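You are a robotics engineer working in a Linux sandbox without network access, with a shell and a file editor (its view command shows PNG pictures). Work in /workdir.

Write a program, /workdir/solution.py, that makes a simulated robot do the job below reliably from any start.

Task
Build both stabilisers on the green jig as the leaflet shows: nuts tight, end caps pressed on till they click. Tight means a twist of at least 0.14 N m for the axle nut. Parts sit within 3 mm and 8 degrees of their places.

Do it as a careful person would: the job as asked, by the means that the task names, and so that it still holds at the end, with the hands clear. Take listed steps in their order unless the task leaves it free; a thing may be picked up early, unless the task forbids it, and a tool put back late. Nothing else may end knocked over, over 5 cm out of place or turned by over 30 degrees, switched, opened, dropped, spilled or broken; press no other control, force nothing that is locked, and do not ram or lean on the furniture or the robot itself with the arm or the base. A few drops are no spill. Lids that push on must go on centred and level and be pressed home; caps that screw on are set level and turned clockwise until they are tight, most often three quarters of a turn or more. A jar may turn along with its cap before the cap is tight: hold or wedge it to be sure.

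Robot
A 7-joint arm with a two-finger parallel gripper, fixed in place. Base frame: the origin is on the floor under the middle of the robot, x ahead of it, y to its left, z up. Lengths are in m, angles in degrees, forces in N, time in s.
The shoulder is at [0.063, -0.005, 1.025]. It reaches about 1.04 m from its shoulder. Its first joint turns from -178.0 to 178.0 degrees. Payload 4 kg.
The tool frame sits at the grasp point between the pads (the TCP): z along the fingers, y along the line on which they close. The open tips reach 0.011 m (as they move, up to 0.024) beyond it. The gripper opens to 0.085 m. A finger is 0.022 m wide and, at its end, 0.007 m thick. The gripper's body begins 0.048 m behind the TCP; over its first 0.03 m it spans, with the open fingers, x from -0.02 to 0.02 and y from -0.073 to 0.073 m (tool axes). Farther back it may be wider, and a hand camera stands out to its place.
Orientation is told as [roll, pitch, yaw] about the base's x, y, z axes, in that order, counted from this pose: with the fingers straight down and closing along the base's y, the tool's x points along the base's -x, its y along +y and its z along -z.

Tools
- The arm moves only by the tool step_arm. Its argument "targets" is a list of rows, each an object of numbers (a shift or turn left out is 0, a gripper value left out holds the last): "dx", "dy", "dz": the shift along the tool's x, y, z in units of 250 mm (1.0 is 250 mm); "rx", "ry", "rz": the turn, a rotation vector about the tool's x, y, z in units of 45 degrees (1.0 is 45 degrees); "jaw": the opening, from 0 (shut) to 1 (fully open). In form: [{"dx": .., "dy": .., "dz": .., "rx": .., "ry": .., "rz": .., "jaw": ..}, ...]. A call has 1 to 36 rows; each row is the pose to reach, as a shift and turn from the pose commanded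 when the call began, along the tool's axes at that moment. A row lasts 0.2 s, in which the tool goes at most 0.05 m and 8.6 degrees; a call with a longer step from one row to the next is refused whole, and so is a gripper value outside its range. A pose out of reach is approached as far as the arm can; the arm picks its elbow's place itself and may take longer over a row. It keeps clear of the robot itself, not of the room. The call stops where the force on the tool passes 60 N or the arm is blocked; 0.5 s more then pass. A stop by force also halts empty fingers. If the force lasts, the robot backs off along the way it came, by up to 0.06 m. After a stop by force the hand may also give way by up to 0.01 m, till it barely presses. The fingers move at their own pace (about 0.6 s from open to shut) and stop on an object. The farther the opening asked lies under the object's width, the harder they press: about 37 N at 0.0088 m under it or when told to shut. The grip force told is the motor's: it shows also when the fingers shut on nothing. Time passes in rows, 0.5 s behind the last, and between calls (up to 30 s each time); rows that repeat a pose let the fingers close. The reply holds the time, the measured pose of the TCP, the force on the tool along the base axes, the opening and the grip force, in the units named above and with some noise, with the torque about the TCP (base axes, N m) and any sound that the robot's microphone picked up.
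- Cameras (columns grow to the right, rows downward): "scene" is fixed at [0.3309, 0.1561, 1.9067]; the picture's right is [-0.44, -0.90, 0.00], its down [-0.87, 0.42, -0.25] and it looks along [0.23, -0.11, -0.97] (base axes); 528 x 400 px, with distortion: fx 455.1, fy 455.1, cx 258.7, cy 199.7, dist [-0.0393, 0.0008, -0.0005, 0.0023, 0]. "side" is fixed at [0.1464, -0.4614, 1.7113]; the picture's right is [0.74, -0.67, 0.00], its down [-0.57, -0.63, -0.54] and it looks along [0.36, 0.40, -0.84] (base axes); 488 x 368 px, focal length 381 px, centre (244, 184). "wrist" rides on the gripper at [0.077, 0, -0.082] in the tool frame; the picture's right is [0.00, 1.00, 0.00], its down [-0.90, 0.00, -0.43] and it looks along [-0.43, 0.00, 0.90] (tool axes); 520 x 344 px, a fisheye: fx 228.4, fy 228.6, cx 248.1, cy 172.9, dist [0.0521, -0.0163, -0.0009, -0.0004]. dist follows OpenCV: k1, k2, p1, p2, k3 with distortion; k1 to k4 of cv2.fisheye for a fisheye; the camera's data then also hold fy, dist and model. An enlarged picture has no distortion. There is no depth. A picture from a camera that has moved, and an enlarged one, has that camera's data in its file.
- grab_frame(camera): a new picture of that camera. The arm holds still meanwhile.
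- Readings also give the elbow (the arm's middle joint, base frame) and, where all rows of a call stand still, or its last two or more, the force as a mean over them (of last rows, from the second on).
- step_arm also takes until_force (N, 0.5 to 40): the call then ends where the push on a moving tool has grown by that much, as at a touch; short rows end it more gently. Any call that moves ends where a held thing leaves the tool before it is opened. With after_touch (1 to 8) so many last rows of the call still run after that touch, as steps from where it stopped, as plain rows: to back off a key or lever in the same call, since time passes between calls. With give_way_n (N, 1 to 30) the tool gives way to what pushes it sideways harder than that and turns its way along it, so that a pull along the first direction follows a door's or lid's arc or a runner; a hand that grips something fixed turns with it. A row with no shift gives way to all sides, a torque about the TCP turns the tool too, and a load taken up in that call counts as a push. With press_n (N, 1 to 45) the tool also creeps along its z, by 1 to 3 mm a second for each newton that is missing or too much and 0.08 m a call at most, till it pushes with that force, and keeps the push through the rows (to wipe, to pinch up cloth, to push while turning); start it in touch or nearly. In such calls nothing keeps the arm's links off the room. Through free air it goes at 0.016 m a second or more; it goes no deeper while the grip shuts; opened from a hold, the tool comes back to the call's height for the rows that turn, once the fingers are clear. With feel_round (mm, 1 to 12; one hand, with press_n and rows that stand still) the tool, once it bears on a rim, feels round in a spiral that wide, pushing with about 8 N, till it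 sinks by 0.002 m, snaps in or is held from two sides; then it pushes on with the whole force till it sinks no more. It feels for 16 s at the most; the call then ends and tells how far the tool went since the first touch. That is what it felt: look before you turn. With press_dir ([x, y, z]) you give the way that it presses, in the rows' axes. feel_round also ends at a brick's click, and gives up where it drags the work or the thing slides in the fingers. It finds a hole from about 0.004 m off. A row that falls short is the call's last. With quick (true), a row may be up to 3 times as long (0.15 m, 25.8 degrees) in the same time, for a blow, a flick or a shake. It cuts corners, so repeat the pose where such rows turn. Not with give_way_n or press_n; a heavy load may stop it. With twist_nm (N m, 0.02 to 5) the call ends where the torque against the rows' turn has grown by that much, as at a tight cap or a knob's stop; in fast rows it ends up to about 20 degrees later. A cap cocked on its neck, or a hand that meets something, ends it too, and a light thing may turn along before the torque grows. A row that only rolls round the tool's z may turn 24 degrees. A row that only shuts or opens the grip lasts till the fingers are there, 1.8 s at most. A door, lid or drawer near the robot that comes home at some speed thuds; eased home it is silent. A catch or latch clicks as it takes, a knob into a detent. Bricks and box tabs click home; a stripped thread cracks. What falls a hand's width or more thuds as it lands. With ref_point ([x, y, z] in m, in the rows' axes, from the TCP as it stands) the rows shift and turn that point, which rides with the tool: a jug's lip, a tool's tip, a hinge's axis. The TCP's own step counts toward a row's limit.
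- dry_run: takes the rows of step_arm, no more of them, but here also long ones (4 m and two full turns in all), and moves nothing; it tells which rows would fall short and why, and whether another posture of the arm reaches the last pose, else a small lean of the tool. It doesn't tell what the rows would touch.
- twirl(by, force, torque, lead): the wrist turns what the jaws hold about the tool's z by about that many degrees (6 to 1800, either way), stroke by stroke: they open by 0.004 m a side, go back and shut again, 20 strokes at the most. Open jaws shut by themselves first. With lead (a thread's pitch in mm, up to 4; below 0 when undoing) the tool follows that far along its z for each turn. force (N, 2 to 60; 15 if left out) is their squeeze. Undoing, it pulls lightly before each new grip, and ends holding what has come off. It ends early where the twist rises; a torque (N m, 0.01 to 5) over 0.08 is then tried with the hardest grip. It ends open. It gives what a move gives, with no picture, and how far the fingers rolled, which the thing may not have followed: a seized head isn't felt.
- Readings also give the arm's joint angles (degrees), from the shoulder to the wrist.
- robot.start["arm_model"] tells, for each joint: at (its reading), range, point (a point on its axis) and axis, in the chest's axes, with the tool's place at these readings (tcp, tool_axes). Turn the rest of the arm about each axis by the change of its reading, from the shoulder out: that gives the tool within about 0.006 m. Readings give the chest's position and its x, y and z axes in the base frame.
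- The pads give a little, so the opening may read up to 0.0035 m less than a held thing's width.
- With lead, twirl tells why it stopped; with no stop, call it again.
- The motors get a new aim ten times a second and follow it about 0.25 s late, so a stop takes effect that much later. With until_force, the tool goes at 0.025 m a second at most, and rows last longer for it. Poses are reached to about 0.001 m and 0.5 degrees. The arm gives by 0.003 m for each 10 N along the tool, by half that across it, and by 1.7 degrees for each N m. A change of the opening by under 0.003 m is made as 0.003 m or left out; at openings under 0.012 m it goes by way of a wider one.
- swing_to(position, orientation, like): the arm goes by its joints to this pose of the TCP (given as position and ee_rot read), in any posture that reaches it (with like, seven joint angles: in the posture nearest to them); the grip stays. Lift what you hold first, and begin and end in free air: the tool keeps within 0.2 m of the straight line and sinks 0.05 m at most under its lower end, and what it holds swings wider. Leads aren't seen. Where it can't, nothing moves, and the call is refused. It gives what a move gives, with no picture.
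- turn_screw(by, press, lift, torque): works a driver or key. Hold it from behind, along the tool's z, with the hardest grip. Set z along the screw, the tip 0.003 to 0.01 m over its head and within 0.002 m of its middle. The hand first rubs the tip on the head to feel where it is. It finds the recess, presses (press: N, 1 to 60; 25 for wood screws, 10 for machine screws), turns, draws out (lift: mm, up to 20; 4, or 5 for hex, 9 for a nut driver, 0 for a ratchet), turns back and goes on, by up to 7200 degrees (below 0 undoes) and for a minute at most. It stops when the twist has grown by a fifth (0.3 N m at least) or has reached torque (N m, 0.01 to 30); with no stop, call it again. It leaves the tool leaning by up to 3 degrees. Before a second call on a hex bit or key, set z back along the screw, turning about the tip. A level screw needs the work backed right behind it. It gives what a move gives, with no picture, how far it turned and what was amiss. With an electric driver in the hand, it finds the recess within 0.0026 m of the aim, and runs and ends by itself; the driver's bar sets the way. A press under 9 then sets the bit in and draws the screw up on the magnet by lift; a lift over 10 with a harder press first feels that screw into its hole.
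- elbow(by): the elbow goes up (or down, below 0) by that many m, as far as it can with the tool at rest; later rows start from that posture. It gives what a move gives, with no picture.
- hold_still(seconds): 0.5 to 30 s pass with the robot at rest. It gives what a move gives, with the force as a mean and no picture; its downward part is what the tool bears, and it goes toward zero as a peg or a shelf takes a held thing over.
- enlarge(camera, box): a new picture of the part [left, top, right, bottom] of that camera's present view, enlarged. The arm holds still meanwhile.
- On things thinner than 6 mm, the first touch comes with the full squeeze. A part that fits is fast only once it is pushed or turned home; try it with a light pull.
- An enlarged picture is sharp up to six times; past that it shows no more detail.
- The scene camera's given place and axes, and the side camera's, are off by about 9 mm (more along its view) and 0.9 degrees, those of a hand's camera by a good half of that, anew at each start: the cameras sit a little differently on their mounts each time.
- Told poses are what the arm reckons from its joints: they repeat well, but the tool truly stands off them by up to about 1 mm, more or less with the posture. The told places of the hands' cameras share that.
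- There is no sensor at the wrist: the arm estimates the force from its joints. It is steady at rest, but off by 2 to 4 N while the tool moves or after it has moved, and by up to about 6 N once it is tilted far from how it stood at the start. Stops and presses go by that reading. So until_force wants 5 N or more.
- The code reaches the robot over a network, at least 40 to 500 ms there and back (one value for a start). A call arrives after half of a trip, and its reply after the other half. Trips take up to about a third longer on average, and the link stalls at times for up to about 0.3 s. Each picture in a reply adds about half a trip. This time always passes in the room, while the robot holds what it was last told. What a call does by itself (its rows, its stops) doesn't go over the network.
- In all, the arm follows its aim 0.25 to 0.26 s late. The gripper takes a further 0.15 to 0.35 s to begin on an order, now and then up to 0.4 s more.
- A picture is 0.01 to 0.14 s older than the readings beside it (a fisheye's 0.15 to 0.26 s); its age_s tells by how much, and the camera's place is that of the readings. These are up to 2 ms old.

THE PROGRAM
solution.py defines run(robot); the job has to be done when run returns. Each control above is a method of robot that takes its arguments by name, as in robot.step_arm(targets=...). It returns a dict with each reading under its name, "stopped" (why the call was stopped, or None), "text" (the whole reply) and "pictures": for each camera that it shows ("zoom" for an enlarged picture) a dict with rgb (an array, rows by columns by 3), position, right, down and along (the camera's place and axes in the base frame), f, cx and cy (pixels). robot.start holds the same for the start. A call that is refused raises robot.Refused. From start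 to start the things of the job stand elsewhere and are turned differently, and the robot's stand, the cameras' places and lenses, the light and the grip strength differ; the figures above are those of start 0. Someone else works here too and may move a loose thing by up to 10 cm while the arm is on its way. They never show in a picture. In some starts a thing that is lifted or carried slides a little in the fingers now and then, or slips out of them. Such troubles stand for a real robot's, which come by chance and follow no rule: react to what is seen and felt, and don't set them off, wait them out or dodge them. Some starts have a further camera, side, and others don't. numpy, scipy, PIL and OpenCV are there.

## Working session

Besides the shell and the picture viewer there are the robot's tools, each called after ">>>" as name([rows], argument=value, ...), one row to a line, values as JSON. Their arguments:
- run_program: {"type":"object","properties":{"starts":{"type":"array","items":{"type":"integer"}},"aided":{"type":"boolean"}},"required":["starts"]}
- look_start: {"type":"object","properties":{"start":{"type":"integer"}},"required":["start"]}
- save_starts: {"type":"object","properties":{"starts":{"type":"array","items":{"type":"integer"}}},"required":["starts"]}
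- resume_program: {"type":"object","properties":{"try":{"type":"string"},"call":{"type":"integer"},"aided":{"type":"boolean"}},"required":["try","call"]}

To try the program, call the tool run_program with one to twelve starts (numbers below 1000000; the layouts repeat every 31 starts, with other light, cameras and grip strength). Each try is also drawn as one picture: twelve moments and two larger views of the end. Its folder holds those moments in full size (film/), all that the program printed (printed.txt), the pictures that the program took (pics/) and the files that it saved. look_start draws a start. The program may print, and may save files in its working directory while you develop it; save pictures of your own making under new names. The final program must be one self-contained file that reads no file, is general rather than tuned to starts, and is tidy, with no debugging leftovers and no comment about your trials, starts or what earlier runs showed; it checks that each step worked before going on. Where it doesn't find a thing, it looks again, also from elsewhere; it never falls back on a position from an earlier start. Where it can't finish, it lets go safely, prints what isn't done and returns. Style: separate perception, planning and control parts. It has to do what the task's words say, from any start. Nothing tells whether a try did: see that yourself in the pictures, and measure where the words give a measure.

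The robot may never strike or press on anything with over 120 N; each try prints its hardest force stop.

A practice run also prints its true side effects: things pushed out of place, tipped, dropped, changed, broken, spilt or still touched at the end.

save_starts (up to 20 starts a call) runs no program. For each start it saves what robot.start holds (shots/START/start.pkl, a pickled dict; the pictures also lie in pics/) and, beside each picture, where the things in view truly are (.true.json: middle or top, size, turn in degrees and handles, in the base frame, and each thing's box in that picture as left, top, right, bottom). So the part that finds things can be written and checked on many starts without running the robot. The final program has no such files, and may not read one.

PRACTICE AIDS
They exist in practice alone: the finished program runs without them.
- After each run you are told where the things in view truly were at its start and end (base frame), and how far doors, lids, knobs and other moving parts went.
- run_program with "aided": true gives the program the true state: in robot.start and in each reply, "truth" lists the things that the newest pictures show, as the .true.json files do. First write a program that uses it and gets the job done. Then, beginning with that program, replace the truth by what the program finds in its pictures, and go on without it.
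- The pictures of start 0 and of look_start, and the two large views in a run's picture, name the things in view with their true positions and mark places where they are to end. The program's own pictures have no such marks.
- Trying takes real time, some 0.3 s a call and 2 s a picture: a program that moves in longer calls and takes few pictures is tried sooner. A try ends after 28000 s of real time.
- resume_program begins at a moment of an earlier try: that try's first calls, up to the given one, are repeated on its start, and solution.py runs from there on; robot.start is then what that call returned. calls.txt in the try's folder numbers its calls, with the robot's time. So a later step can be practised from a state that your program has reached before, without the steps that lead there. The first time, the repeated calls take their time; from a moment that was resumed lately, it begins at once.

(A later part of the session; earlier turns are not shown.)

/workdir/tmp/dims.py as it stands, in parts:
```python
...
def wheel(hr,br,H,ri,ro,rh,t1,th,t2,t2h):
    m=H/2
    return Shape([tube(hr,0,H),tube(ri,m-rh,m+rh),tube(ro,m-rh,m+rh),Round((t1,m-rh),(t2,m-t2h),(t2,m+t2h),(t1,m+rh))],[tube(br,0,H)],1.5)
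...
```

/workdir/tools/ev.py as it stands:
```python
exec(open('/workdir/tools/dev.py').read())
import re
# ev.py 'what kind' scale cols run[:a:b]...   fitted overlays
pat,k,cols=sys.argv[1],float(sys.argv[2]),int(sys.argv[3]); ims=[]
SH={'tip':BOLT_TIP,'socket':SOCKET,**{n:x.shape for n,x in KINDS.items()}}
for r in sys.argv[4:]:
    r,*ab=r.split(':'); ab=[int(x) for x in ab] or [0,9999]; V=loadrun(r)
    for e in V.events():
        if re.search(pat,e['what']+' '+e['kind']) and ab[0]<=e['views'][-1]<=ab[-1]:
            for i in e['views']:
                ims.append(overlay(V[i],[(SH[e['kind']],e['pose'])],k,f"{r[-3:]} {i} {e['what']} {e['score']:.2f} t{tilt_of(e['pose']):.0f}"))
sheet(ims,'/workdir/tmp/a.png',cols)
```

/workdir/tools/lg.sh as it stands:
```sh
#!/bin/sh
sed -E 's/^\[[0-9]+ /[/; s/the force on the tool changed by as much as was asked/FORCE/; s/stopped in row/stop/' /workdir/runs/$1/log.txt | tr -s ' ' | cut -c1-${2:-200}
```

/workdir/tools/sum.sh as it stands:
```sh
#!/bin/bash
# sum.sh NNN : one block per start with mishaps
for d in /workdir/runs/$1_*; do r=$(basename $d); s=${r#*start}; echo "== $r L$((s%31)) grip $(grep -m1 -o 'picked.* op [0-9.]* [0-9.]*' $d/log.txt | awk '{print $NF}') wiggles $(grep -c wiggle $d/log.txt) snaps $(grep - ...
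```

>>> run_program(starts=[31,32,33,36,37,38,41,45,46,49,50,75])

```text
start 31: the program ran to its end; ended at 1227 s after 557 calls; force stops 0; side effects: none; picture: runs/017_start31/film.png
truly, at the start (base frame, m): stabiliser jig middle [0.665, 0.07, 0.818], turned -90.0 degrees; axle bolt middle [0.612, 0.305, 0.796], turned -22.0 degrees; brass bush middle [0.553, 0.413, 0.771], turned -93.0 degrees; stabiliser wheel middle [0.554, 0.526, 0.77], turned -173.0 degrees; wide washer middle [0.6, 0.358, 0.762], turned -93.0 degrees; wide washer middle [0.55, 0.361, 0.762], turned -93.0 degrees; spacer middle [0.426, 0.255, 0.746], turned 11.0 degrees; cranked bracket middle [0.554, 0.266, 0.796], turned -93.0 degrees; axle bolt middle [0.437, -0.128, 0.784], turned 107.0 degrees; brass bush middle [0.547, -0.271, 0.771], turned -90.0 degrees; stabiliser wheel middle [0.488, -0.437, 0.769], turned 63.0 degrees; wide washer middle [0.597, -0.22, 0.762], turned -90.0 degrees; wide washer middle [0.547, -0.219, 0.762], turned -90.0 degrees; spacer middle [0.559, -0.168, 0.758], turned -86.0 degrees; cranked bracket middle [0.557, -0.124, 0.796], turned -90.0 degrees; axle nut middle [0.469, 0.2, 0.745], turned 56.0 degrees
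truly, at the end (base frame, m): stabiliser jig middle [0.665, 0.07, 0.818], turned -90.0 degrees; axle bolt middle [0.618, 0.142, 0.807], turned -95.0 degrees; brass bush middle [0.618, 0.142, 0.79], turned -121.0 degrees; stabiliser wheel middle [0.617, 0.142, 0.79], turned 153.0 degrees; wide washer middle [0.618, 0.142, 0.811], turned -106.0 degrees; wide washer middle [0.618, 0.142, 0.829], turned -99.0 degrees; spacer middle [0.618, 0.142, 0.818], turned -17.0 degrees; cranked bracket middle [0.685, 0.142, 0.856], turned -90.0 degrees; axle bolt middle [0.618, -0.002, 0.807], turned 145.0 degrees; brass bush middle [0.618, -0.002, 0.79], turned -46.0 degrees; stabiliser wheel middle [0.618, -0.002, 0.79], turned 149.0 degrees; wide washer middle [0.618, -0.002, 0.811], turned -74.0 degrees; wide washer middle [0.618, -0.001, 0.829], turned -71.0 degrees; spacer middle [0.618, -0.001, 0.818], turned 0.0 degrees; cranked bracket middle [0.686, -0.002, 0.856], turned -91.0 degrees; axle nut middle [0.618, 0.142, 0.835], turned -64.0 degrees
Both stabilisers are built.

start 32: the program ran to its end; ended at 1257 s after 577 calls; force stops 0; side effects: none; picture: runs/017_start32/film.png
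truly, at the start (base frame, m): stabiliser jig middle [0.35, 0.449, 0.818], turned -45.0 degrees; axle bolt middle [-0.041, 0.545, 0.784], turned -173.0 degrees; brass bush middle [0.008, 0.625, 0.771], turned -33.0 degrees; stabiliser wheel middle [-0.139, 0.708, 0.768], turned 40.0 degrees; wide washer middle [0.079, 0.638, 0.762], turned -33.0 degrees; wide washer middle [0.051, 0.596, 0.762], turned -33.0 degrees; spacer middle [0.021, 0.404, 0.746], turned -24.0 degrees; cranked bracket middle [0.135, 0.551, 0.796], turned -33.0 degrees; axle bolt middle [0.391, 0.053, 0.784], turned -16.0 degrees; brass bush middle [0.511, 0.119, 0.771], turned -45.0 degrees; stabiliser wheel middle [0.618, -0.034, 0.766], turned -142.0 degrees; wide washer middle [0.509, 0.191, 0.762], turned -45.0 degrees; wide washer middle [0.474, 0.156, 0.762], turned -45.0 degrees; spacer middle [0.368, 0.126, 0.746], turned 33.0 degrees; cranked bracket middle [0.413, 0.229, 0.796], turned -45.0 degrees; axle nut middle [0.06, 0.499, 0.757], turned 147.0 degrees
truly, at the end (base frame, m): stabiliser jig middle [0.35, 0.449, 0.818], turned -45.0 degrees; axle bolt middle [0.266, 0.467, 0.807], turned 130.0 degrees; brass bush middle [0.266, 0.466, 0.79], turned -63.0 degrees; stabiliser wheel middle [0.267, 0.466, 0.79], turned -57.0 degrees; wide washer middle [0.266, 0.467, 0.829], turned -54.0 degrees; wide washer middle [0.266, 0.466, 0.811], turned -45.0 degrees; spacer middle [0.266, 0.467, 0.818], turned -38.0 degrees; cranked bracket middle [0.314, 0.514, 0.856], turned -46.0 degrees; axle bolt middle [0.368, 0.365, 0.807], turned 70.0 degrees; brass bush middle [0.368, 0.365, 0.79], turned -25.0 degrees; stabiliser wheel middle [0.367, 0.365, 0.79], turned -52.0 degrees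; wide washer middle [0.368, 0.365, 0.829], turned -22.0 degrees; cranked bracket middle [0.416, 0.412, 0.856], turned -46.0 degrees; axle nut middle [0.266, 0.467, 0.835], turned -80.0 degrees; end cap middle [0.266, 0.467, 0.851], turned 83.0 degrees; axle nut middle [0.368, 0.365, 0.835], turned 103.0 degrees
Trying again: the fingers missed the nut.
Both stabilisers are built.

start 33: the program ran to its end; ended at 2117 s after 873 calls; force stops 0; side effects: none; picture: runs/017_start33/film.png
truly, at the start (base frame, m): stabiliser jig middle [0.35, 0.449, 0.818], turned -45.0 degrees; axle bolt middle [0.194, 0.346, 0.784], turned -164.0 degrees; brass bush middle [0.02, 0.61, 0.771], turned -45.0 degrees; stabiliser wheel middle [-0.115, 0.735, 0.766], turned -104.0 degrees; wide washer middle [0.092, 0.608, 0.762], turned -45.0 degrees; wide washer middle [0.057, 0.573, 0.762], turned -45.0 degrees; spacer middle [-0.112, 0.553, 0.746], turned 78.0 degrees; cranked bracket middle [0.13, 0.512, 0.796], turned -45.0 degrees; axle bolt middle [0.303, 0.242, 0.784], turned 80.0 degrees; brass bush middle [0.527, 0.13, 0.771], turned -43.0 degrees; stabiliser wheel middle [0.635, -0.018, 0.767], turned -14.0 degrees; wide washer middle [0.523, 0.202, 0.762], turned -43.0 degrees; wide washer middle [0.489, 0.165, 0.762], turned -43.0 degrees; spacer middle [0.467, 0.221, 0.758], turned -131.0 degrees; cranked bracket middle [0.425, 0.236, 0.796], turned -43.0 degrees; axle nut middle [0.035, 0.448, 0.745], turned -65.0 degrees
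truly, at the end (base frame, m): stabiliser jig middle [0.35, 0.449, 0.818], turned -45.0 degrees; axle bolt middle [0.266, 0.467, 0.807], turned -170.0 degrees; brass bush middle [0.266, 0.466, 0.79], turned -75.0 degrees; stabiliser wheel middle [0.266, 0.466, 0.79], turned -104.0 degrees; wide washer middle [0.266, 0.466, 0.811], turned -26.0 degrees; wide washer middle [0.266, 0.467, 0.829], turned -3.0 degrees; spacer middle [0.368, 0.365, 0.818], turned 18.0 degrees; cranked bracket middle [0.314, 0.514, 0.856], turned -45.0 degrees; axle bolt middle [0.368, 0.365, 0.807], turned 70.0 degrees; brass bush middle [0.367, 0.364, 0.79], turned -34.0 degrees; stabiliser wheel middle [0.367, 0.364, 0.79], turned 72.0 degrees; wide washer middle [0.367, 0.364, 0.811], turned -31.0 degrees; wide washer middle [0.368, 0.365, 0.829], turned -25.0 degrees; cranked bracket middle [0.416, 0.412, 0.856], turned -46.0 degrees; axle nut middle [0.266, 0.467, 0.835], turned -76.0 degrees; end cap middle [0.266, 0.467, 0.851], turned 34.0 degrees
Trying again: the cap is no longer where it was seen.
Trying again: the cap would not go on.
Trying again: the cap is not on the jig.
Trying again: the fingers missed the cap.
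Trying again: the cap is no longer where it was seen.
Trying again: the fingers missed the cap.
Trying again: the fingers missed the cap.
Trying again: the fingers missed the cap.
Trying again: the fingers missed the cap.
Trying again: the fingers missed the cap.
Trying again: the fingers missed the cap.
Trying again: the cap has swivelled in the fingers.
Stopped, because too many tries went wrong.
Not done: right cap

start 36: the program ran to its end; ended at 1468 s after 640 calls; force stops 0; side effects: none; picture: runs/017_start36/film.png
truly, at the start (base frame, m): stabiliser jig middle [0.456, 0.555, 0.818], turned -45.0 degrees; axle bolt middle [0.127, 0.863, 0.784], turned -51.0 degrees; brass bush middle [0.126, 0.716, 0.771], turned -45.0 degrees; stabiliser wheel middle [0.01, 0.789, 0.77], turned -148.0 degrees; wide washer middle [0.198, 0.714, 0.762], turned -45.0 degrees; wide washer middle [0.163, 0.679, 0.762], turned -45.0 degrees; spacer middle [0.236, 0.458, 0.746], turned 95.0 degrees; cranked bracket middle [0.236, 0.618, 0.796], turned -45.0 degrees; axle bolt middle [0.456, 0.219, 0.784], turned 55.0 degrees; brass bush middle [0.625, 0.238, 0.771], turned -43.0 degrees; stabiliser wheel middle [0.714, 0.11, 0.77], turned 176.0 degrees; wide washer middle [0.621, 0.31, 0.762], turned -43.0 degrees; wide washer middle [0.587, 0.273, 0.762], turned -43.0 degrees; spacer middle [0.501, 0.177, 0.746], turned -105.0 degrees; cranked bracket middle [0.523, 0.344, 0.796], turned -43.0 degrees; axle nut middle [0.105, 0.689, 0.757], turned -132.0 degrees
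truly, at the end (base frame, m): stabiliser jig middle [0.456, 0.555, 0.818], turned -45.0 degrees; axle bolt middle [0.474, 0.471, 0.807], turned 11.0 degrees; brass bush middle [0.372, 0.573, 0.79], turned -75.0 degrees; stabiliser wheel middle [0.371, 0.573, 0.79], turned -146.0 degrees; wide washer middle [0.372, 0.572, 0.811], turned -43.0 degrees; wide washer middle [0.372, 0.573, 0.829], turned -52.0 degrees; spacer middle [0.372, 0.573, 0.818], turned 84.0 degrees; cranked bracket middle [0.419, 0.621, 0.856], turned -45.0 degrees; axle bolt middle [0.372, 0.573, 0.807], turned 70.0 degrees; brass bush middle [0.474, 0.471, 0.79], turned -37.0 degrees; stabiliser wheel middle [0.473, 0.47, 0.79], turned -151.0 degrees; wide washer middle [0.474, 0.471, 0.811], turned -19.0 degrees; wide washer middle [0.474, 0.472, 0.829], turned -23.0 degrees; spacer middle [0.474, 0.471, 0.818], turned -86.0 degrees; cranked bracket middle [0.521, 0.52, 0.856], turned -45.0 degrees; axle nut middle [0.474, 0.471, 0.835], turned -133.0 degrees
Trying again: the bolt has swivelled in the fingers.
Trying again: the bolt is not on the jig.
Trying again: the fingers missed the nut.
Both stabilisers are built.

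start 37: the program ran to its end; ended at 1441 s after 564 calls; force stops 0; side effects: none; picture: runs/017_start37/film.png
truly, at the start (base frame, m): stabiliser jig middle [0.715, 0.12, 0.818], turned -90.0 degrees; axle bolt middle [0.527, 0.215, 0.784], turned 165.0 degrees; brass bush middle [0.595, 0.467, 0.771], turned -90.0 degrees; stabiliser wheel middle [0.639, 0.641, 0.767], turned 82.0 degrees; wide washer middle [0.645, 0.415, 0.762], turned -90.0 degrees; wide washer middle [0.595, 0.415, 0.762], turned -90.0 degrees; spacer middle [0.796, 0.363, 0.746], turned 165.0 degrees; cranked bracket middle [0.604, 0.32, 0.796], turned -90.0 degrees; axle bolt middle [0.488, -0.113, 0.784], turned 134.0 degrees; brass bush middle [0.613, -0.231, 0.771], turned -86.0 degrees; stabiliser wheel middle [0.598, -0.407, 0.767], turned 5.0 degrees; wide washer middle [0.66, -0.176, 0.762], turned -86.0 degrees; wide washer middle [0.61, -0.179, 0.762], turned -86.0 degrees; spacer middle [0.544, 0.171, 0.746], turned -171.0 degrees; cranked bracket middle [0.612, -0.084, 0.796], turned -86.0 degrees; axle nut middle [0.661, 0.361, 0.757], turned -32.0 degrees
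truly, at the end (base frame, m): stabiliser jig middle [0.715, 0.12, 0.818], turned -90.0 degrees; axle bolt middle [0.668, 0.192, 0.807], turned 145.0 degrees; brass bush middle [0.668, 0.192, 0.79], turned -116.0 degrees; stabiliser wheel middle [0.667, 0.192, 0.79], turned -38.0 degrees; wide washer middle [0.668, 0.192, 0.811], turned -89.0 degrees; wide washer middle [0.668, 0.192, 0.829], turned -84.0 degrees; spacer middle [0.668, 0.048, 0.818], turned -161.0 degrees; cranked bracket middle [0.736, 0.192, 0.856], turned -91.0 degrees; axle bolt middle [0.668, 0.048, 0.807], turned 145.0 degrees; brass bush middle [0.668, 0.049, 0.79], turned -72.0 degrees; stabiliser wheel middle [0.667, 0.049, 0.79], turned 92.0 degrees; wide washer middle [0.668, 0.048, 0.811], turned -68.0 degrees; wide washer middle [0.668, 0.048, 0.829], turned -60.0 degrees; spacer middle [0.668, 0.192, 0.818], turned 175.0 degrees; cranked bracket middle [0.736, 0.048, 0.856], turned -91.0 degrees; axle nut middle [0.668, 0.192, 0.835], turned -122.0 degrees
Both stabilisers are built.

start 38: the program ran to its end; ended at 1364 s after 650 calls; force stops 0; side effects: none; picture: runs/017_start38/film.png
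truly, at the start (base frame, m): stabiliser jig middle [0.491, 0.52, 0.818], turned -45.0 degrees; axle bolt middle [0.028, 0.804, 0.784], turned 14.0 degrees; brass bush middle [0.168, 0.677, 0.771], turned -46.0 degrees; stabiliser wheel middle [0.107, 0.74, 0.77], turned -46.0 degrees; wide washer middle [0.24, 0.674, 0.762], turned -46.0 degrees; wide washer middle [0.204, 0.64, 0.762], turned -46.0 degrees; spacer middle [0.148, 0.536, 0.746], turned -136.0 degrees; cranked bracket middle [0.277, 0.578, 0.796], turned -46.0 degrees; axle bolt middle [0.616, 0.293, 0.796], turned 85.0 degrees; brass bush middle [0.66, 0.207, 0.771], turned -47.0 degrees; stabiliser wheel middle [0.771, 0.074, 0.767], turned 119.0 degrees; wide washer middle [0.661, 0.279, 0.762], turned -47.0 degrees; wide washer middle [0.625, 0.245, 0.762], turned -47.0 degrees; spacer middle [0.486, 0.209, 0.746], turned 168.0 degrees; cranked bracket middle [0.566, 0.32, 0.796], turned -47.0 degrees; axle nut middle [0.283, 0.689, 0.749], turned -134.0 degrees
truly, at the end (base frame, m): stabiliser jig middle [0.491, 0.52, 0.818], turned -45.0 degrees; brass bush middle [0.407, 0.537, 0.79], turned -84.0 degrees; stabiliser wheel middle [0.406, 0.537, 0.79], turned -75.0 degrees; wide washer middle [0.407, 0.538, 0.829], turned -45.0 degrees; cranked bracket middle [0.456, 0.585, 0.856], turned -45.0 degrees; axle bolt middle [0.407, 0.537, 0.807], turned 70.0 degrees; brass bush middle [0.509, 0.435, 0.79], turned -40.0 degrees; stabiliser wheel middle [0.509, 0.435, 0.79], turned 175.0 degrees; wide washer middle [0.509, 0.436, 0.811], turned -31.0 degrees; wide washer middle [0.509, 0.435, 0.829], turned -25.0 degrees; spacer middle [0.509, 0.436, 0.818], turned -155.0 degrees; cranked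 bracket middle [0.557, 0.483, 0.856], turned -46.0 degrees; axle nut middle [0.407, 0.537, 0.835], turned -137.0 degrees; end cap middle [0.509, 0.436, 0.851], turned 37.0 degrees; axle nut middle [0.509, 0.436, 0.835], turned -16.0 degrees; end cap middle [0.407, 0.537, 0.851], turned 20.0 degrees
Trying again: the fingers missed the wheel.
Trying again: the washer is no longer where it was seen.
Both stabilisers are built.

start 41: the program ran to its end; ended at 1404 s after 640 calls; force stops 0; side effects: none; picture: runs/017_start41/film.png
truly, at the start (base frame, m): stabiliser jig middle [0.491, 0.449, 0.818], turned -45.0 degrees; axle bolt middle [0.187, 0.436, 0.784], turned -33.0 degrees; brass bush middle [0.161, 0.61, 0.771], turned -45.0 degrees; stabiliser wheel middle [0.122, 0.707, 0.77], turned -119.0 degrees; wide washer middle [0.233, 0.608, 0.762], turned -45.0 degrees; wide washer middle [0.198, 0.573, 0.762], turned -45.0 degrees; spacer middle [-0.015, 0.628, 0.746], turned 93.0 degrees; cranked bracket middle [0.272, 0.512, 0.796], turned -45.0 degrees; axle bolt middle [0.68, 0.16, 0.796], turned -44.0 degrees; brass bush middle [0.65, 0.126, 0.771], turned -44.0 degrees; stabiliser wheel middle [0.741, 0.02, 0.77], turned -61.0 degrees; wide washer middle [0.648, 0.199, 0.762], turned -44.0 degrees; wide washer middle [0.613, 0.163, 0.762], turned -44.0 degrees; spacer middle [0.568, 0.074, 0.749], turned -43.0 degrees; cranked bracket middle [0.551, 0.236, 0.796], turned -44.0 degrees; axle nut middle [0.1, 0.573, 0.757], turned 142.0 degrees
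truly, at the end (base frame, m): stabiliser jig middle [0.491, 0.449, 0.818], turned -45.0 degrees; axle bolt middle [0.407, 0.467, 0.807], turned -50.0 degrees; brass bush middle [0.407, 0.467, 0.79], turned -65.0 degrees; stabiliser wheel middle [0.407, 0.466, 0.79], turned -147.0 degrees; wide washer middle [0.407, 0.467, 0.811], turned -68.0 degrees; wide washer middle [0.407, 0.467, 0.829], turned -61.0 degrees; spacer middle [0.509, 0.365, 0.818], turned 61.0 degrees; cranked bracket middle [0.455, 0.514, 0.856], turned -46.0 degrees; axle bolt middle [0.509, 0.365, 0.807], turned -49.0 degrees; brass bush middle [0.509, 0.365, 0.79], turned -15.0 degrees; stabiliser wheel middle [0.509, 0.365, 0.79], turned -21.0 degrees; wide washer middle [0.509, 0.365, 0.829], turned -29.0 degrees; cranked bracket middle [0.556, 0.413, 0.856], turned -44.0 degrees; axle nut middle [0.407, 0.467, 0.835], turned -20.0 degrees; end cap middle [0.509, 0.365, 0.851], turned -74.0 degrees; axle nut middle [0.509, 0.365, 0.835], turned 98.0 degrees
Trying again: the spacer is no longer where it was seen.
Both stabilisers are built.

start 45: the program ran to its end; ended at 1314 s after 586 calls; force stops 0; side effects: none; picture: runs/017_start45/film.png
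truly, at the start (base frame, m): stabiliser jig middle [0.456, 0.555, 0.818], turned -45.0 degrees; axle bolt middle [0.045, 0.607, 0.784], turned 106.0 degrees; brass bush middle [0.117, 0.733, 0.771], turned -51.0 degrees; stabiliser wheel middle [-0.005, 0.734, 0.768], turned -56.0 degrees; wide washer middle [0.188, 0.724, 0.762], turned -51.0 degrees; wide washer middle [0.149, 0.693, 0.762], turned -51.0 degrees; spacer middle [0.248, 0.708, 0.749], turned -51.0 degrees; cranked bracket middle [0.216, 0.625, 0.796], turned -51.0 degrees; axle bolt middle [0.583, 0.202, 0.796], turned 73.0 degrees; brass bush middle [0.617, 0.225, 0.771], turned -45.0 degrees; stabiliser wheel middle [0.679, 0.163, 0.77], turned -45.0 degrees; wide washer middle [0.615, 0.297, 0.762], turned -45.0 degrees; wide washer middle [0.58, 0.262, 0.762], turned -45.0 degrees; spacer middle [0.563, 0.123, 0.746], turned -133.0 degrees; cranked bracket middle [0.519, 0.335, 0.796], turned -45.0 degrees; axle nut middle [0.109, 0.559, 0.745], turned 19.0 degrees
truly, at the end (base frame, m): stabiliser jig middle [0.456, 0.555, 0.818], turned -45.0 degrees; axle bolt middle [0.372, 0.573, 0.807], turned 71.0 degrees; brass bush middle [0.372, 0.573, 0.79], turned -82.0 degrees; stabiliser wheel middle [0.372, 0.572, 0.79], turned -36.0 degrees; wide washer middle [0.372, 0.573, 0.811], turned -30.0 degrees; wide washer middle [0.372, 0.573, 0.829], turned -36.0 degrees; spacer middle [0.371, 0.573, 0.818], turned -131.0 degrees; cranked bracket middle [0.419, 0.621, 0.856], turned -45.0 degrees; axle bolt middle [0.474, 0.471, 0.807], turned 71.0 degrees; brass bush middle [0.473, 0.471, 0.79], turned 15.0 degrees; stabiliser wheel middle [0.473, 0.471, 0.79], turned -4.0 degrees; wide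 washer middle [0.473, 0.471, 0.811], turned -21.0 degrees; wide washer middle [0.473, 0.471, 0.829], turned -30.0 degrees; spacer middle [0.474, 0.471, 0.818], turned -133.0 degrees; cranked bracket middle [0.521, 0.519, 0.856], turned -45.0 degrees; axle nut middle [0.474, 0.471, 0.835], turned -12.0 degrees
Trying again: the bolt slipped out of the fingers.
Trying again: the spacer slipped out of the fingers.
Both stabilisers are built.

start 46: the program ran to its end; ended at 1982 s after 797 calls; force stops 0; side effects: none; picture: runs/017_start46/film.png
truly, at the start (base frame, m): stabiliser jig middle [0.456, 0.484, 0.818], turned -45.0 degrees; axle bolt middle [0.168, 0.783, 0.77], turned 62.0 degrees; brass bush middle [0.129, 0.636, 0.771], turned -46.0 degrees; stabiliser wheel middle [0.017, 0.784, 0.766], turned 38.0 degrees; wide washer middle [0.201, 0.634, 0.762], turned -46.0 degrees; wide washer middle [0.165, 0.599, 0.762], turned -46.0 degrees; spacer middle [0.15, 0.446, 0.746], turned -22.0 degrees; cranked bracket middle [0.238, 0.537, 0.796], turned -46.0 degrees; axle bolt middle [0.451, 0.126, 0.784], turned 22.0 degrees; brass bush middle [0.619, 0.161, 0.771], turned -42.0 degrees; stabiliser wheel middle [0.684, 0.102, 0.77], turned -42.0 degrees; wide washer middle [0.613, 0.233, 0.762], turned -42.0 degrees; wide washer middle [0.58, 0.195, 0.762], turned -42.0 degrees; spacer middle [0.56, 0.081, 0.749], turned -42.0 degrees; cranked bracket middle [0.515, 0.266, 0.796], turned -42.0 degrees; axle nut middle [0.274, 0.335, 0.745], turned -71.0 degrees
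truly, at the end (base frame, m): stabiliser jig middle [0.456, 0.484, 0.818], turned -45.0 degrees; axle bolt middle [0.372, 0.502, 0.807], turned -50.0 degrees; brass bush middle [0.372, 0.502, 0.79], turned 7.0 degrees; stabiliser wheel middle [0.372, 0.502, 0.79], turned 1.0 degrees; wide washer middle [0.372, 0.502, 0.811], turned -59.0 degrees; wide washer middle [0.372, 0.502, 0.829], turned -59.0 degrees; spacer middle [0.372, 0.502, 0.818], turned -43.0 degrees; cranked bracket middle [0.42, 0.55, 0.856], turned -45.0 degrees; axle bolt middle [0.474, 0.4, 0.807], turned 10.0 degrees; brass bush middle [0.474, 0.4, 0.79], turned 8.0 degrees; stabiliser wheel middle [0.474, 0.4, 0.79], turned -7.0 degrees; wide washer middle [0.474, 0.4, 0.829], turned -51.0 degrees; cranked bracket middle [0.522, 0.448, 0.856], turned -45.0 degrees; axle nut middle [0.372, 0.502, 0.835], turned -135.0 degrees; end cap middle [0.372, 0.502, 0.852], turned -29.0 degrees; axle nut middle [0.474, 0.4, 0.835], turned 165.0 degrees
Trying again: the fingers missed the bolt.
Trying again: the bush is stuck above its seat.
Trying again: the wheel would not go on.
Trying again: the wheel is not on the jig.
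Trying again: the spacer is no longer where it was seen.
Both stabilisers are built.

start 49: the program ran to its end; ended at 1284 s after 582 calls; force stops 0; side effects: none; picture: runs/017_start49/film.png
truly, at the start (base frame, m): stabiliser jig middle [0.565, 0.12, 0.818], turned -90.0 degrees; axle bolt middle [0.384, 0.479, 0.796], turned -109.0 degrees; brass bush middle [0.445, 0.467, 0.771], turned -90.0 degrees; stabiliser wheel middle [0.419, 0.624, 0.77], turned 51.0 degrees; wide washer middle [0.495, 0.415, 0.762], turned -90.0 degrees; wide washer middle [0.445, 0.415, 0.762], turned -90.0 degrees; spacer middle [0.557, 0.605, 0.746], turned -70.0 degrees; cranked bracket middle [0.454, 0.32, 0.796], turned -90.0 degrees; axle bolt middle [0.399, -0.033, 0.784], turned -56.0 degrees; brass bush middle [0.445, -0.227, 0.771], turned -90.0 degrees; stabiliser wheel middle [0.445, -0.315, 0.77], turned -90.0 degrees; wide washer middle [0.495, -0.175, 0.762], turned -90.0 degrees; wide washer middle [0.445, -0.175, 0.762], turned -90.0 degrees; spacer middle [0.476, -0.457, 0.746], turned 143.0 degrees; cranked bracket middle [0.454, -0.08, 0.796], turned -90.0 degrees; axle nut middle [0.548, 0.517, 0.745], turned -112.0 degrees
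truly, at the end (base frame, m): stabiliser jig middle [0.565, 0.12, 0.818], turned -90.0 degrees; axle bolt middle [0.518, 0.048, 0.807], turned -155.0 degrees; brass bush middle [0.518, 0.192, 0.79], turned -126.0 degrees; stabiliser wheel middle [0.517, 0.192, 0.79], turned -17.0 degrees; wide washer middle [0.518, 0.193, 0.811], turned -96.0 degrees; wide washer middle [0.518, 0.193, 0.829], turned -60.0 degrees; spacer middle [0.518, 0.193, 0.818], turned -52.0 degrees; cranked bracket middle [0.586, 0.193, 0.856], turned -90.0 degrees; axle bolt middle [0.518, 0.192, 0.807], turned -34.0 degrees; brass bush middle [0.518, 0.048, 0.79], turned -20.0 degrees; stabiliser wheel middle [0.517, 0.048, 0.79], turned -43.0 degrees; wide washer middle [0.518, 0.049, 0.829], turned -79.0 degrees; cranked bracket middle [0.586, 0.048, 0.856], turned -91.0 degrees; axle nut middle [0.518, 0.048, 0.835], turned -117.0 degrees; end cap middle [0.518, 0.192, 0.851], turned -161.0 degrees; axle nut middle [0.518, 0.192, 0.835], turned 127.0 degrees
Trying again: the wheel slipped out of the fingers.
Trying again: the wheel is not on the jig.
Both stabilisers are built.

start 50: the program ran to its end; ended at 242 s after 129 calls; force stops 0; side effects: none; picture: runs/017_start50/film.png
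truly, at the start (base frame, m): stabiliser jig middle [0.421, 0.52, 0.818], turned -45.0 degrees; axle bolt middle [-0.011, 0.648, 0.784], turned 18.0 degrees; brass bush middle [0.091, 0.68, 0.771], turned -45.0 degrees; stabiliser wheel middle [0.031, 0.823, 0.77], turned -138.0 degrees; wide washer middle [0.163, 0.679, 0.762], turned -45.0 degrees; wide washer middle [0.127, 0.643, 0.762], turned -45.0 degrees; spacer middle [0.282, 0.785, 0.746], turned 125.0 degrees; cranked bracket middle [0.201, 0.583, 0.796], turned -45.0 degrees; axle bolt middle [0.458, 0.13, 0.784], turned -111.0 degrees; brass bush middle [0.593, 0.196, 0.771], turned -45.0 degrees; stabiliser wheel middle [0.655, 0.134, 0.77], turned -45.0 degrees; wide washer middle [0.591, 0.268, 0.762], turned -45.0 degrees; wide washer middle [0.556, 0.233, 0.762], turned -45.0 degrees; spacer middle [0.309, 0.384, 0.746], turned -5.0 degrees; cranked bracket middle [0.494, 0.306, 0.796], turned -45.0 degrees; axle nut middle [-0.08, 0.765, 0.745], turned -21.0 degrees
truly, at the end (base frame, m): stabiliser jig middle [0.421, 0.52, 0.818], turned -45.0 degrees; axle bolt middle [-0.011, 0.648, 0.784], turned 18.0 degrees; brass bush middle [0.091, 0.68, 0.771], turned -45.0 degrees; stabiliser wheel middle [0.031, 0.823, 0.77], turned -138.0 degrees; wide washer middle [0.163, 0.679, 0.762], turned -45.0 degrees; wide washer middle [0.127, 0.643, 0.762], turned -45.0 degrees; spacer middle [0.282, 0.785, 0.746], turned 125.0 degrees; cranked bracket middle [0.201, 0.583, 0.796], turned -45.0 degrees; axle bolt middle [0.458, 0.13, 0.784], turned -111.0 degrees; brass bush middle [0.593, 0.196, 0.771], turned -45.0 degrees; stabiliser wheel middle [0.655, 0.134, 0.77], turned -45.0 degrees; wide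 washer middle [0.591, 0.268, 0.762], turned -45.0 degrees; wide washer middle [0.556, 0.233, 0.762], turned -45.0 degrees; spacer middle [0.309, 0.384, 0.746], turned -5.0 degrees; cranked bracket middle [0.494, 0.306, 0.796], turned -45.0 degrees; axle nut middle [-0.08, 0.765, 0.745], turned -21.0 degrees
Trying again: the fingers have no room round the bolt.
Trying again: the fingers have no room round the bolt.
Trying again: the fingers have no room round the bolt.
Trying again: the fingers have no room round the bolt.
Trying again: the fingers have no room round the bolt.
Trying again: the fingers have no room round the bolt.
Trying again: the fingers have no room round the bolt.
Trying again: the fingers have no room round the bolt.
Trying again: the fingers have no room round the bolt.
Trying again: the fingers have no room round the bolt.
Trying again: the fingers have no room round the bolt.
Trying again: the fingers have no room round the bolt.
Stopped, because too many tries went wrong.
Not done: left bolt, right bolt, left bush, right bush, left wheel, right wheel, left washer, right washer, left spacer, right spacer, left bracket, right bracket, left washer, right washer, left nut, right nut, left cap, right cap

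start 75: the program ran to its end; ended at 1427 s after 663 calls; force stops 0; side effects: none; picture: runs/017_start75/film.png
truly, at the start (base frame, m): stabiliser jig middle [0.456, 0.484, 0.818], turned -45.0 degrees; axle bolt middle [0.028, 0.549, 0.747], turned -78.0 degrees; brass bush middle [0.124, 0.651, 0.771], turned -48.0 degrees; stabiliser wheel middle [-0.009, 0.75, 0.769], turned 68.0 degrees; wide washer middle [0.196, 0.647, 0.762], turned -48.0 degrees; wide washer middle [0.159, 0.613, 0.762], turned -48.0 degrees; spacer middle [0.277, 0.414, 0.746], turned 176.0 degrees; cranked bracket middle [0.229, 0.549, 0.796], turned -48.0 degrees; axle bolt middle [0.414, 0.335, 0.784], turned 70.0 degrees; brass bush middle [0.617, 0.154, 0.771], turned -45.0 degrees; stabiliser wheel middle [0.614, 0.02, 0.768], turned 61.0 degrees; wide washer middle [0.615, 0.226, 0.762], turned -45.0 degrees; wide washer middle [0.58, 0.191, 0.762], turned -45.0 degrees; spacer middle [0.472, 0.147, 0.746], turned -14.0 degrees; cranked bracket middle [0.519, 0.264, 0.796], turned -45.0 degrees; axle nut middle [0.071, 0.501, 0.745], turned 153.0 degrees
truly, at the end (base frame, m): stabiliser jig middle [0.456, 0.484, 0.818], turned -45.0 degrees; axle bolt middle [0.474, 0.4, 0.807], turned 130.0 degrees; brass bush middle [0.372, 0.502, 0.79], turned -64.0 degrees; stabiliser wheel middle [0.371, 0.502, 0.79], turned -63.0 degrees; wide washer middle [0.372, 0.502, 0.811], turned -55.0 degrees; wide washer middle [0.372, 0.501, 0.829], turned -58.0 degrees; spacer middle [0.372, 0.502, 0.818], turned 156.0 degrees; cranked bracket middle [0.42, 0.55, 0.856], turned -45.0 degrees; axle bolt middle [0.372, 0.502, 0.807], turned 70.0 degrees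; brass bush middle [0.474, 0.4, 0.79], turned -32.0 degrees; stabiliser wheel middle [0.473, 0.4, 0.79], turned 69.0 degrees; wide washer middle [0.474, 0.4, 0.811], turned -54.0 degrees; wide washer middle [0.473, 0.4, 0.829], turned -43.0 degrees; spacer middle [0.473, 0.4, 0.818], turned -13.0 degrees; cranked bracket middle [0.522, 0.447, 0.856], turned -45.0 degrees; axle nut middle [0.372, 0.502, 0.835], turned 100.0 degrees
Trying again: the wheel would not go on.
Trying again: the wheel is not on the jig.
Trying again: the fingers missed the nut.
Both stabilisers are built.
```

```bash
cd /workdir; tools/sum.sh 017
```

```text
== 017_start31 L0 grip 39.20 wiggles 0 snaps 2 stagings 0 [3404 t1226 c557 v100] END

== 017_start32 L1 grip 37.50 wiggles 1 snaps 2 stagings 0 [3395 t1257 c577 v105] END
[c423 v83] fingers missed the nut;
== 017_start33 L2 grip 32.70 wiggles 18 snaps 1 stagings 6 [4591 t2117 c873 v161] END
[c581 v103] cap is no longer where it was seen;[c630 v110] cap would not go on;[c640 v112] cap is not on the jig;[c678 v119] fingers missed the cap;[c688 v123] cap is no longer where it was seen;[c705 v127] fingers missed the cap;[c722 v131] fingers missed the cap;[c738 v135] fingers missed the cap;[c756 v139] fingers missed the cap;[c773 v143] fingers missed the cap;[c790 v147] fingers missed the cap;[c864 v160] cap has swivelled in the fingers;[c864 v160] GIVEUP too many tries went wrong;
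== 017_start36 L5 grip 30.00 wiggles 4 snaps 2 stagings 2 [3639 t1468 c640 v119] END
[c72 v27] bolt has swivelled in the fingers;[c83 v30] bolt is not on the jig;[c487 v97] fingers missed the nut;
== 017_start37 L6 grip 36.00 wiggles 5 snaps 2 stagings 0 [3619 t1441 c564 v100] END

== 017_start38 L7 grip 35.60 wiggles 1 snaps 2 stagings 2 [3570 t1364 c650 v125] END
[c212 v56] fingers missed the wheel;[c301 v72] washer is no longer where it was seen;
== 017_start41 L10 grip 45.20 wiggles 3 snaps 2 stagings 3 [3702 t1404 c640 v114] END
[c264 v58] spacer is no longer where it was seen;
== 017_start45 L14 grip 30.00 wiggles 2 snaps 2 stagings 1 [3550 t1314 c586 v106] END
[c68 v25] bolt slipped;[c263 v57] spacer slipped;
== 017_start46 L15 grip 31.70 wiggles 16 snaps 2 stagings 5 [4318 t1982 c797 v145] END
[c91 v33] fingers missed the bolt;[c212 v57] bush is stuck above its seat;[c314 v70] wheel would not go on;[c324 v72] wheel is not on the jig;[c478 v97] spacer is no longer where it was seen;
== 017_start49 L18 grip 23.90 wiggles 5 snaps 2 stagings 0 [3487 t1284 c582 v105] END
[c165 v42] wheel slipped;[c168 v43] wheel is not on the jig;
== 017_start50 L19 grip  wiggles 0 snaps 0 stagings 0 [593 t242 c129 v47] END
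[c62 v25] fingers have no room round the bolt;[c68 v27] fingers have no room round the bolt;[c74 v29] fingers have no room round the bolt;[c80 v31] fingers have no room round the bolt;[c86 v33] fingers have no room round the bolt;[c92 v35] fingers have no room round the bolt;[c98 v37] fingers have no room round the bolt;[c104 v39] fingers have no room round the bolt;[c110 v41] fingers have no room round the bolt;[c116 v43] fingers have no room round the bolt;[c122 v45] fingers have no room round the bolt;[c128 v47] fingers have no room round the bolt;[c128 v47] GIVEUP too many tries went wrong;
== 017_start75 L13 grip 36.80 wiggles 9 snaps 2 stagings 2 [3886 t1427 c663 v117] END
[c255 v53] wheel would not go on;[c266 v55] wheel is not on the jig;[c551 v100] fingers missed the nut;
```

```bash
cd /workdir
cp solution.py tmp/sol017.py; tools/lg.sh 017_start50 420 | head -12; echo; tools/lg.sh 017_start33 170 | sed 's/; the commanded.*got//' | grep -A200 "FIT cap left" | grep -v "FIT\|wiggle" | head -62
```

```text
[t8 c2 v-1] unwind [ 68.1 17.2 2.9 77.2 -0.9 85.7 114.7] [66.2 13.9 -0.1 94.3 0.2 46.7 -0.2]
[t46 c28 v9] cal 8 [ 5. -2.6 -2.6 -0.2 -0.2 -0.4] 0.05
[t74 c56 v23] found 14 views 18 bracket 0.82@-199,-112 wheel 0.79@-489,-60 bracket 0.78@203,-101 wheel 0.75@438,-107 washer 0.96@298,-108 washer 0.95@-294,-70 washer 0.95@297,-58 washer 0.95@-294,-120 nut 0.87@-526,-180 spacer 0.85@-284,88 cap 0.83@241,-237 spacer 0.81@17,-176 cap 0.75@-129,-215 bolt 0.74@301,-250 bolt 0.74@301,-250 bush 0.66@350,-108 nut 0.64@370,-227 bush 0.46@-346,-120
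[t74 c56 v23] FIT bolt left
[t115 c62 v25] head -30.00
[t115 c62 v25] pinpoint bolt 0.67@301,-250 z -19.96 [-0. 0.2 2.6]
[t115 c62 v25] MISHAP the fingers have no room round the bolt
[t115 c62 v25] FIT bolt left
[t135 c68 v27] head -30.00
[t135 c68 v27] pinpoint bolt 0.66@301,-250 z -20.72 [-0.2 0.4 2. ]
[t135 c68 v27] MISHAP the fingers have no room round the bolt
[t135 c68 v27] FIT bolt left

[t1396 c530 v95] pinpoint cap 0.59@-365,-23 z -21.61 [0.3 0.1 0.5]
[t1407 c535 v95] picked lean -0.00 [-0.6 -0. 27.2] op 17.50 15.60 [ 86.6 67.6 -6.7 37.5 6.3 75.1 -47.5]
[t1412 c538 v96] held cap 0.57 [-0.4 0.1 1. 0. 0.9 -0. ]
[t1412 c538 v96] tip 0.43 [-0.3 -0.8]
[t1419 c542 v96] enter True [ 0.1 0.6 -4.3] [ 1.9 -0.5 -1. ]
[t1420 c543 v96] let go at [-71.9 -48.3 80.8] tilt 0.17 [ 1.7 -0.2 0.2]
[t1427 c548 v97] onbolt cap 0.73 [ 0.3 0.8 1.2 1. -0.4 0.1]
[t1433 c551 v97] said: stop 1: FORCE [0.8 0. 0.4] op 0.00
[t1436 c552 v97] said: heard: snap [-1.4 -6.7 27.1] op 0.00
[t1441 c556 v98] onbolt cap 0.73 [ 0.2 0.6 -0.3 1.4 -0.8 -0.1]
[t1452 c562 v100] pinpoint cap 0.35/t178@400,-248 z -10.20 [ 0.1 -0.2 -5.9]
[t1452 c562 v100] found 2 views 1 cap 0.67@400,-248
[t1452 c562 v100] pinpoint cap 0.36/t178@400,-248 z -10.22 [ 0.2 -0.4 -5.2]
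[t1469 c568 v100] picked lean -165.04 [ 6.7 -0. 14.3] op 17.90 16.10 [ -1.4 38.2 10.8 107.3 -22.6 46.6 -29.5]
[t1479 c571 v101] held cap 0.34 [-11.2 -0.1 10.7 0. 32.3 -0. ]
[t1490 c573 v101] let go at [208.6 97.7 -13.9] tilt 91.82 [ 0. -1.6 -0.7]
[t1493 c575 v101] set down cap 1.00/t90@199,99
[t1504 c581 v103] pinpoint cap 0.04/t72@207,108 z 26.80 [11.4 1. 42.5]
[t1504 c581 v103] found 2 views 1 cap 0.40/t89@241,96
[t1504 c581 v103] pinpoint cap 0.27/t96@240,96 z -11.06 [-0.5 1.1 1.1]
[t1504 c581 v103] MISHAP the cap is no longer where it was seen
[t1513 c585 v105] found 2 views 1 cap 0.70/t25@242,97
[t1524 c591 v107] pinpoint cap 0.63/t28@242,97 z -15.74 [0.4 0.3 1.7]
[t1538 c597 v107] picked lean -20.05 [-2.9 0. 26.4] op 17.90 16.00 [ 32.6 62.4 5.5 48.3 -9.8 75.6 -35.5]
[t1543 c600 v108] held cap 0.57 [-1.4 0. -1.1 -0.2 -0.1 -0.1]
[t1543 c600 v108] tip 0.39 [ 0.4 -0.1]
[t1566 c607 v108] enter False [1.4 1.4 1.5] [ 0.6 0.2 14.5]
[t1573 c611 v109] held cap 0.64 [ 0.2 0.1 -1.7 0.1 -1.2 0. ]
[t1573 c611 v109] tip 0.55 [0. 0.5]
[t1596 c618 v109] enter False [2.4 1.6 0.7] [ 1.5 1. 11.2]
[t1602 c622 v110] held cap 0.47 [-1. -0. -0.5 0.2 -1. 0.1]
[t1602 c622 v110] tip 0.39 [-0.1 1. ]
[t1624 c629 v110] enter False [1.4 1.4 0.5] [0.3 0.5 9.1]
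[t1626 c630 v110] MISHAP the cap would not go on
[t1632 c633 v111] held cap 0.66 [-0. -0. -0.2 0.4 -0.4 0.2]
[t1637 c635 v111] let go at [-200. 60.2 -17.2] tilt 0.27 [ 1. -1. 3.]
[t1640 c637 v111] set down cap 1.00@-200,60
[t1645 c640 v112] onbolt cap 0.08 [ 1. 0.8 -0.5 -0.9 0.2 0. ]
[t1645 c640 v112] MISHAP the cap is not on the jig
[t1648 c644 v114] found 2 views 0 
[t1659 c650 v116] pinpoint cap 0.53/t178@-199,60 z -4.33 [ 0.9 -0.1 -0.3]
[t1674 c656 v116] picked lean -155.21 [-3.4 0. 13.1] op 17.90 16.30 [82. 59.4 -5.3 61. 32.3 60.8 84.1]
[t1683 c659 v117] held cap 0.61 [-0.5 0.3 -0.5 0.1 -1.8 -0. ]
[t1688 c661 v117] said: stop 1: FORCE [-1.6 -2.2 3.3] op 17.90
[t1689 c662 v117] let go at [-364.5 -129.2 10.3] tilt 94.99 [-2.6 -1.8 2.9]
[t1692 c664 v117] set down cap 1.00/t90@-360,-120
[t1695 c665 v117] said: out of reach, approached as far as the arm can: row 1 [ 2. -0.9 -1. ] op 31.90
[t1695 c665 v117] elbow [ 143.7 73.3 50.1 69. 15.5 60.2 -108.1] [ 129.3 65.7 16.3 68.1 48.8 71.3 -127.5]
[t1705 c671 v119] pinpoint cap 0.59/t104@-364,-118 z 1.09 [-2.5 4. -0.3]
[t1717 c675 v119] said: stop 1: FORCE [-1.4 -0.3 -0.6] op 34.60
[t1720 c678 v119] MISHAP the fingers missed the cap
[t1725 c682 v121] found 2 views 1 cap 0.45@-365,-119
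[t1736 c688 v123] pinpoint cap 0.14/t8@-367,-118 z -5.74 [-1.4 1.6 4.2]
[t1736 c688 v123] found 2 views 1 cap 0.35/t39@-366,-119
[t1736 c688 v123] pinpoint cap 0.28/t33@-364,-119 z -9.27 [ 1. -1. -4.2]
[t1736 c688 v123] MISHAP the cap is no longer where it was seen
[t1743 c692 v125] found 2 views 1 cap 0.46@-365,-118
[t1754 c698 v127] pinpoint cap 0.15/t8@-367,-118 z -5.81 [-1.3 1.6 4.1]
[t1754 c698 v127] found 2 views 1 cap 0.67/t104@-364,-119
[t1754 c698 v127] pinpoint cap 0.59/t104@-364,-118 z 0.91 [0.1 0.1 0.1]
[t1767 c702 v127] said: stop 1: FORCE [ 0.6 -0.8 1.7] op 35.00
[t1771 c705 v127] MISHAP the fingers missed the cap
```

```bash
cd /workdir && python tools/ev.py '(pinpoint|held) cap' 0.6 5 017_start33:100:101 017_start33:107:108 017_start33:116:119 && python - <<'E'
import cv2
a=cv2.imread('/workdir/tmp/a.png'); print(a.shape)
E
```

```text
(936, 1560, 3)
```

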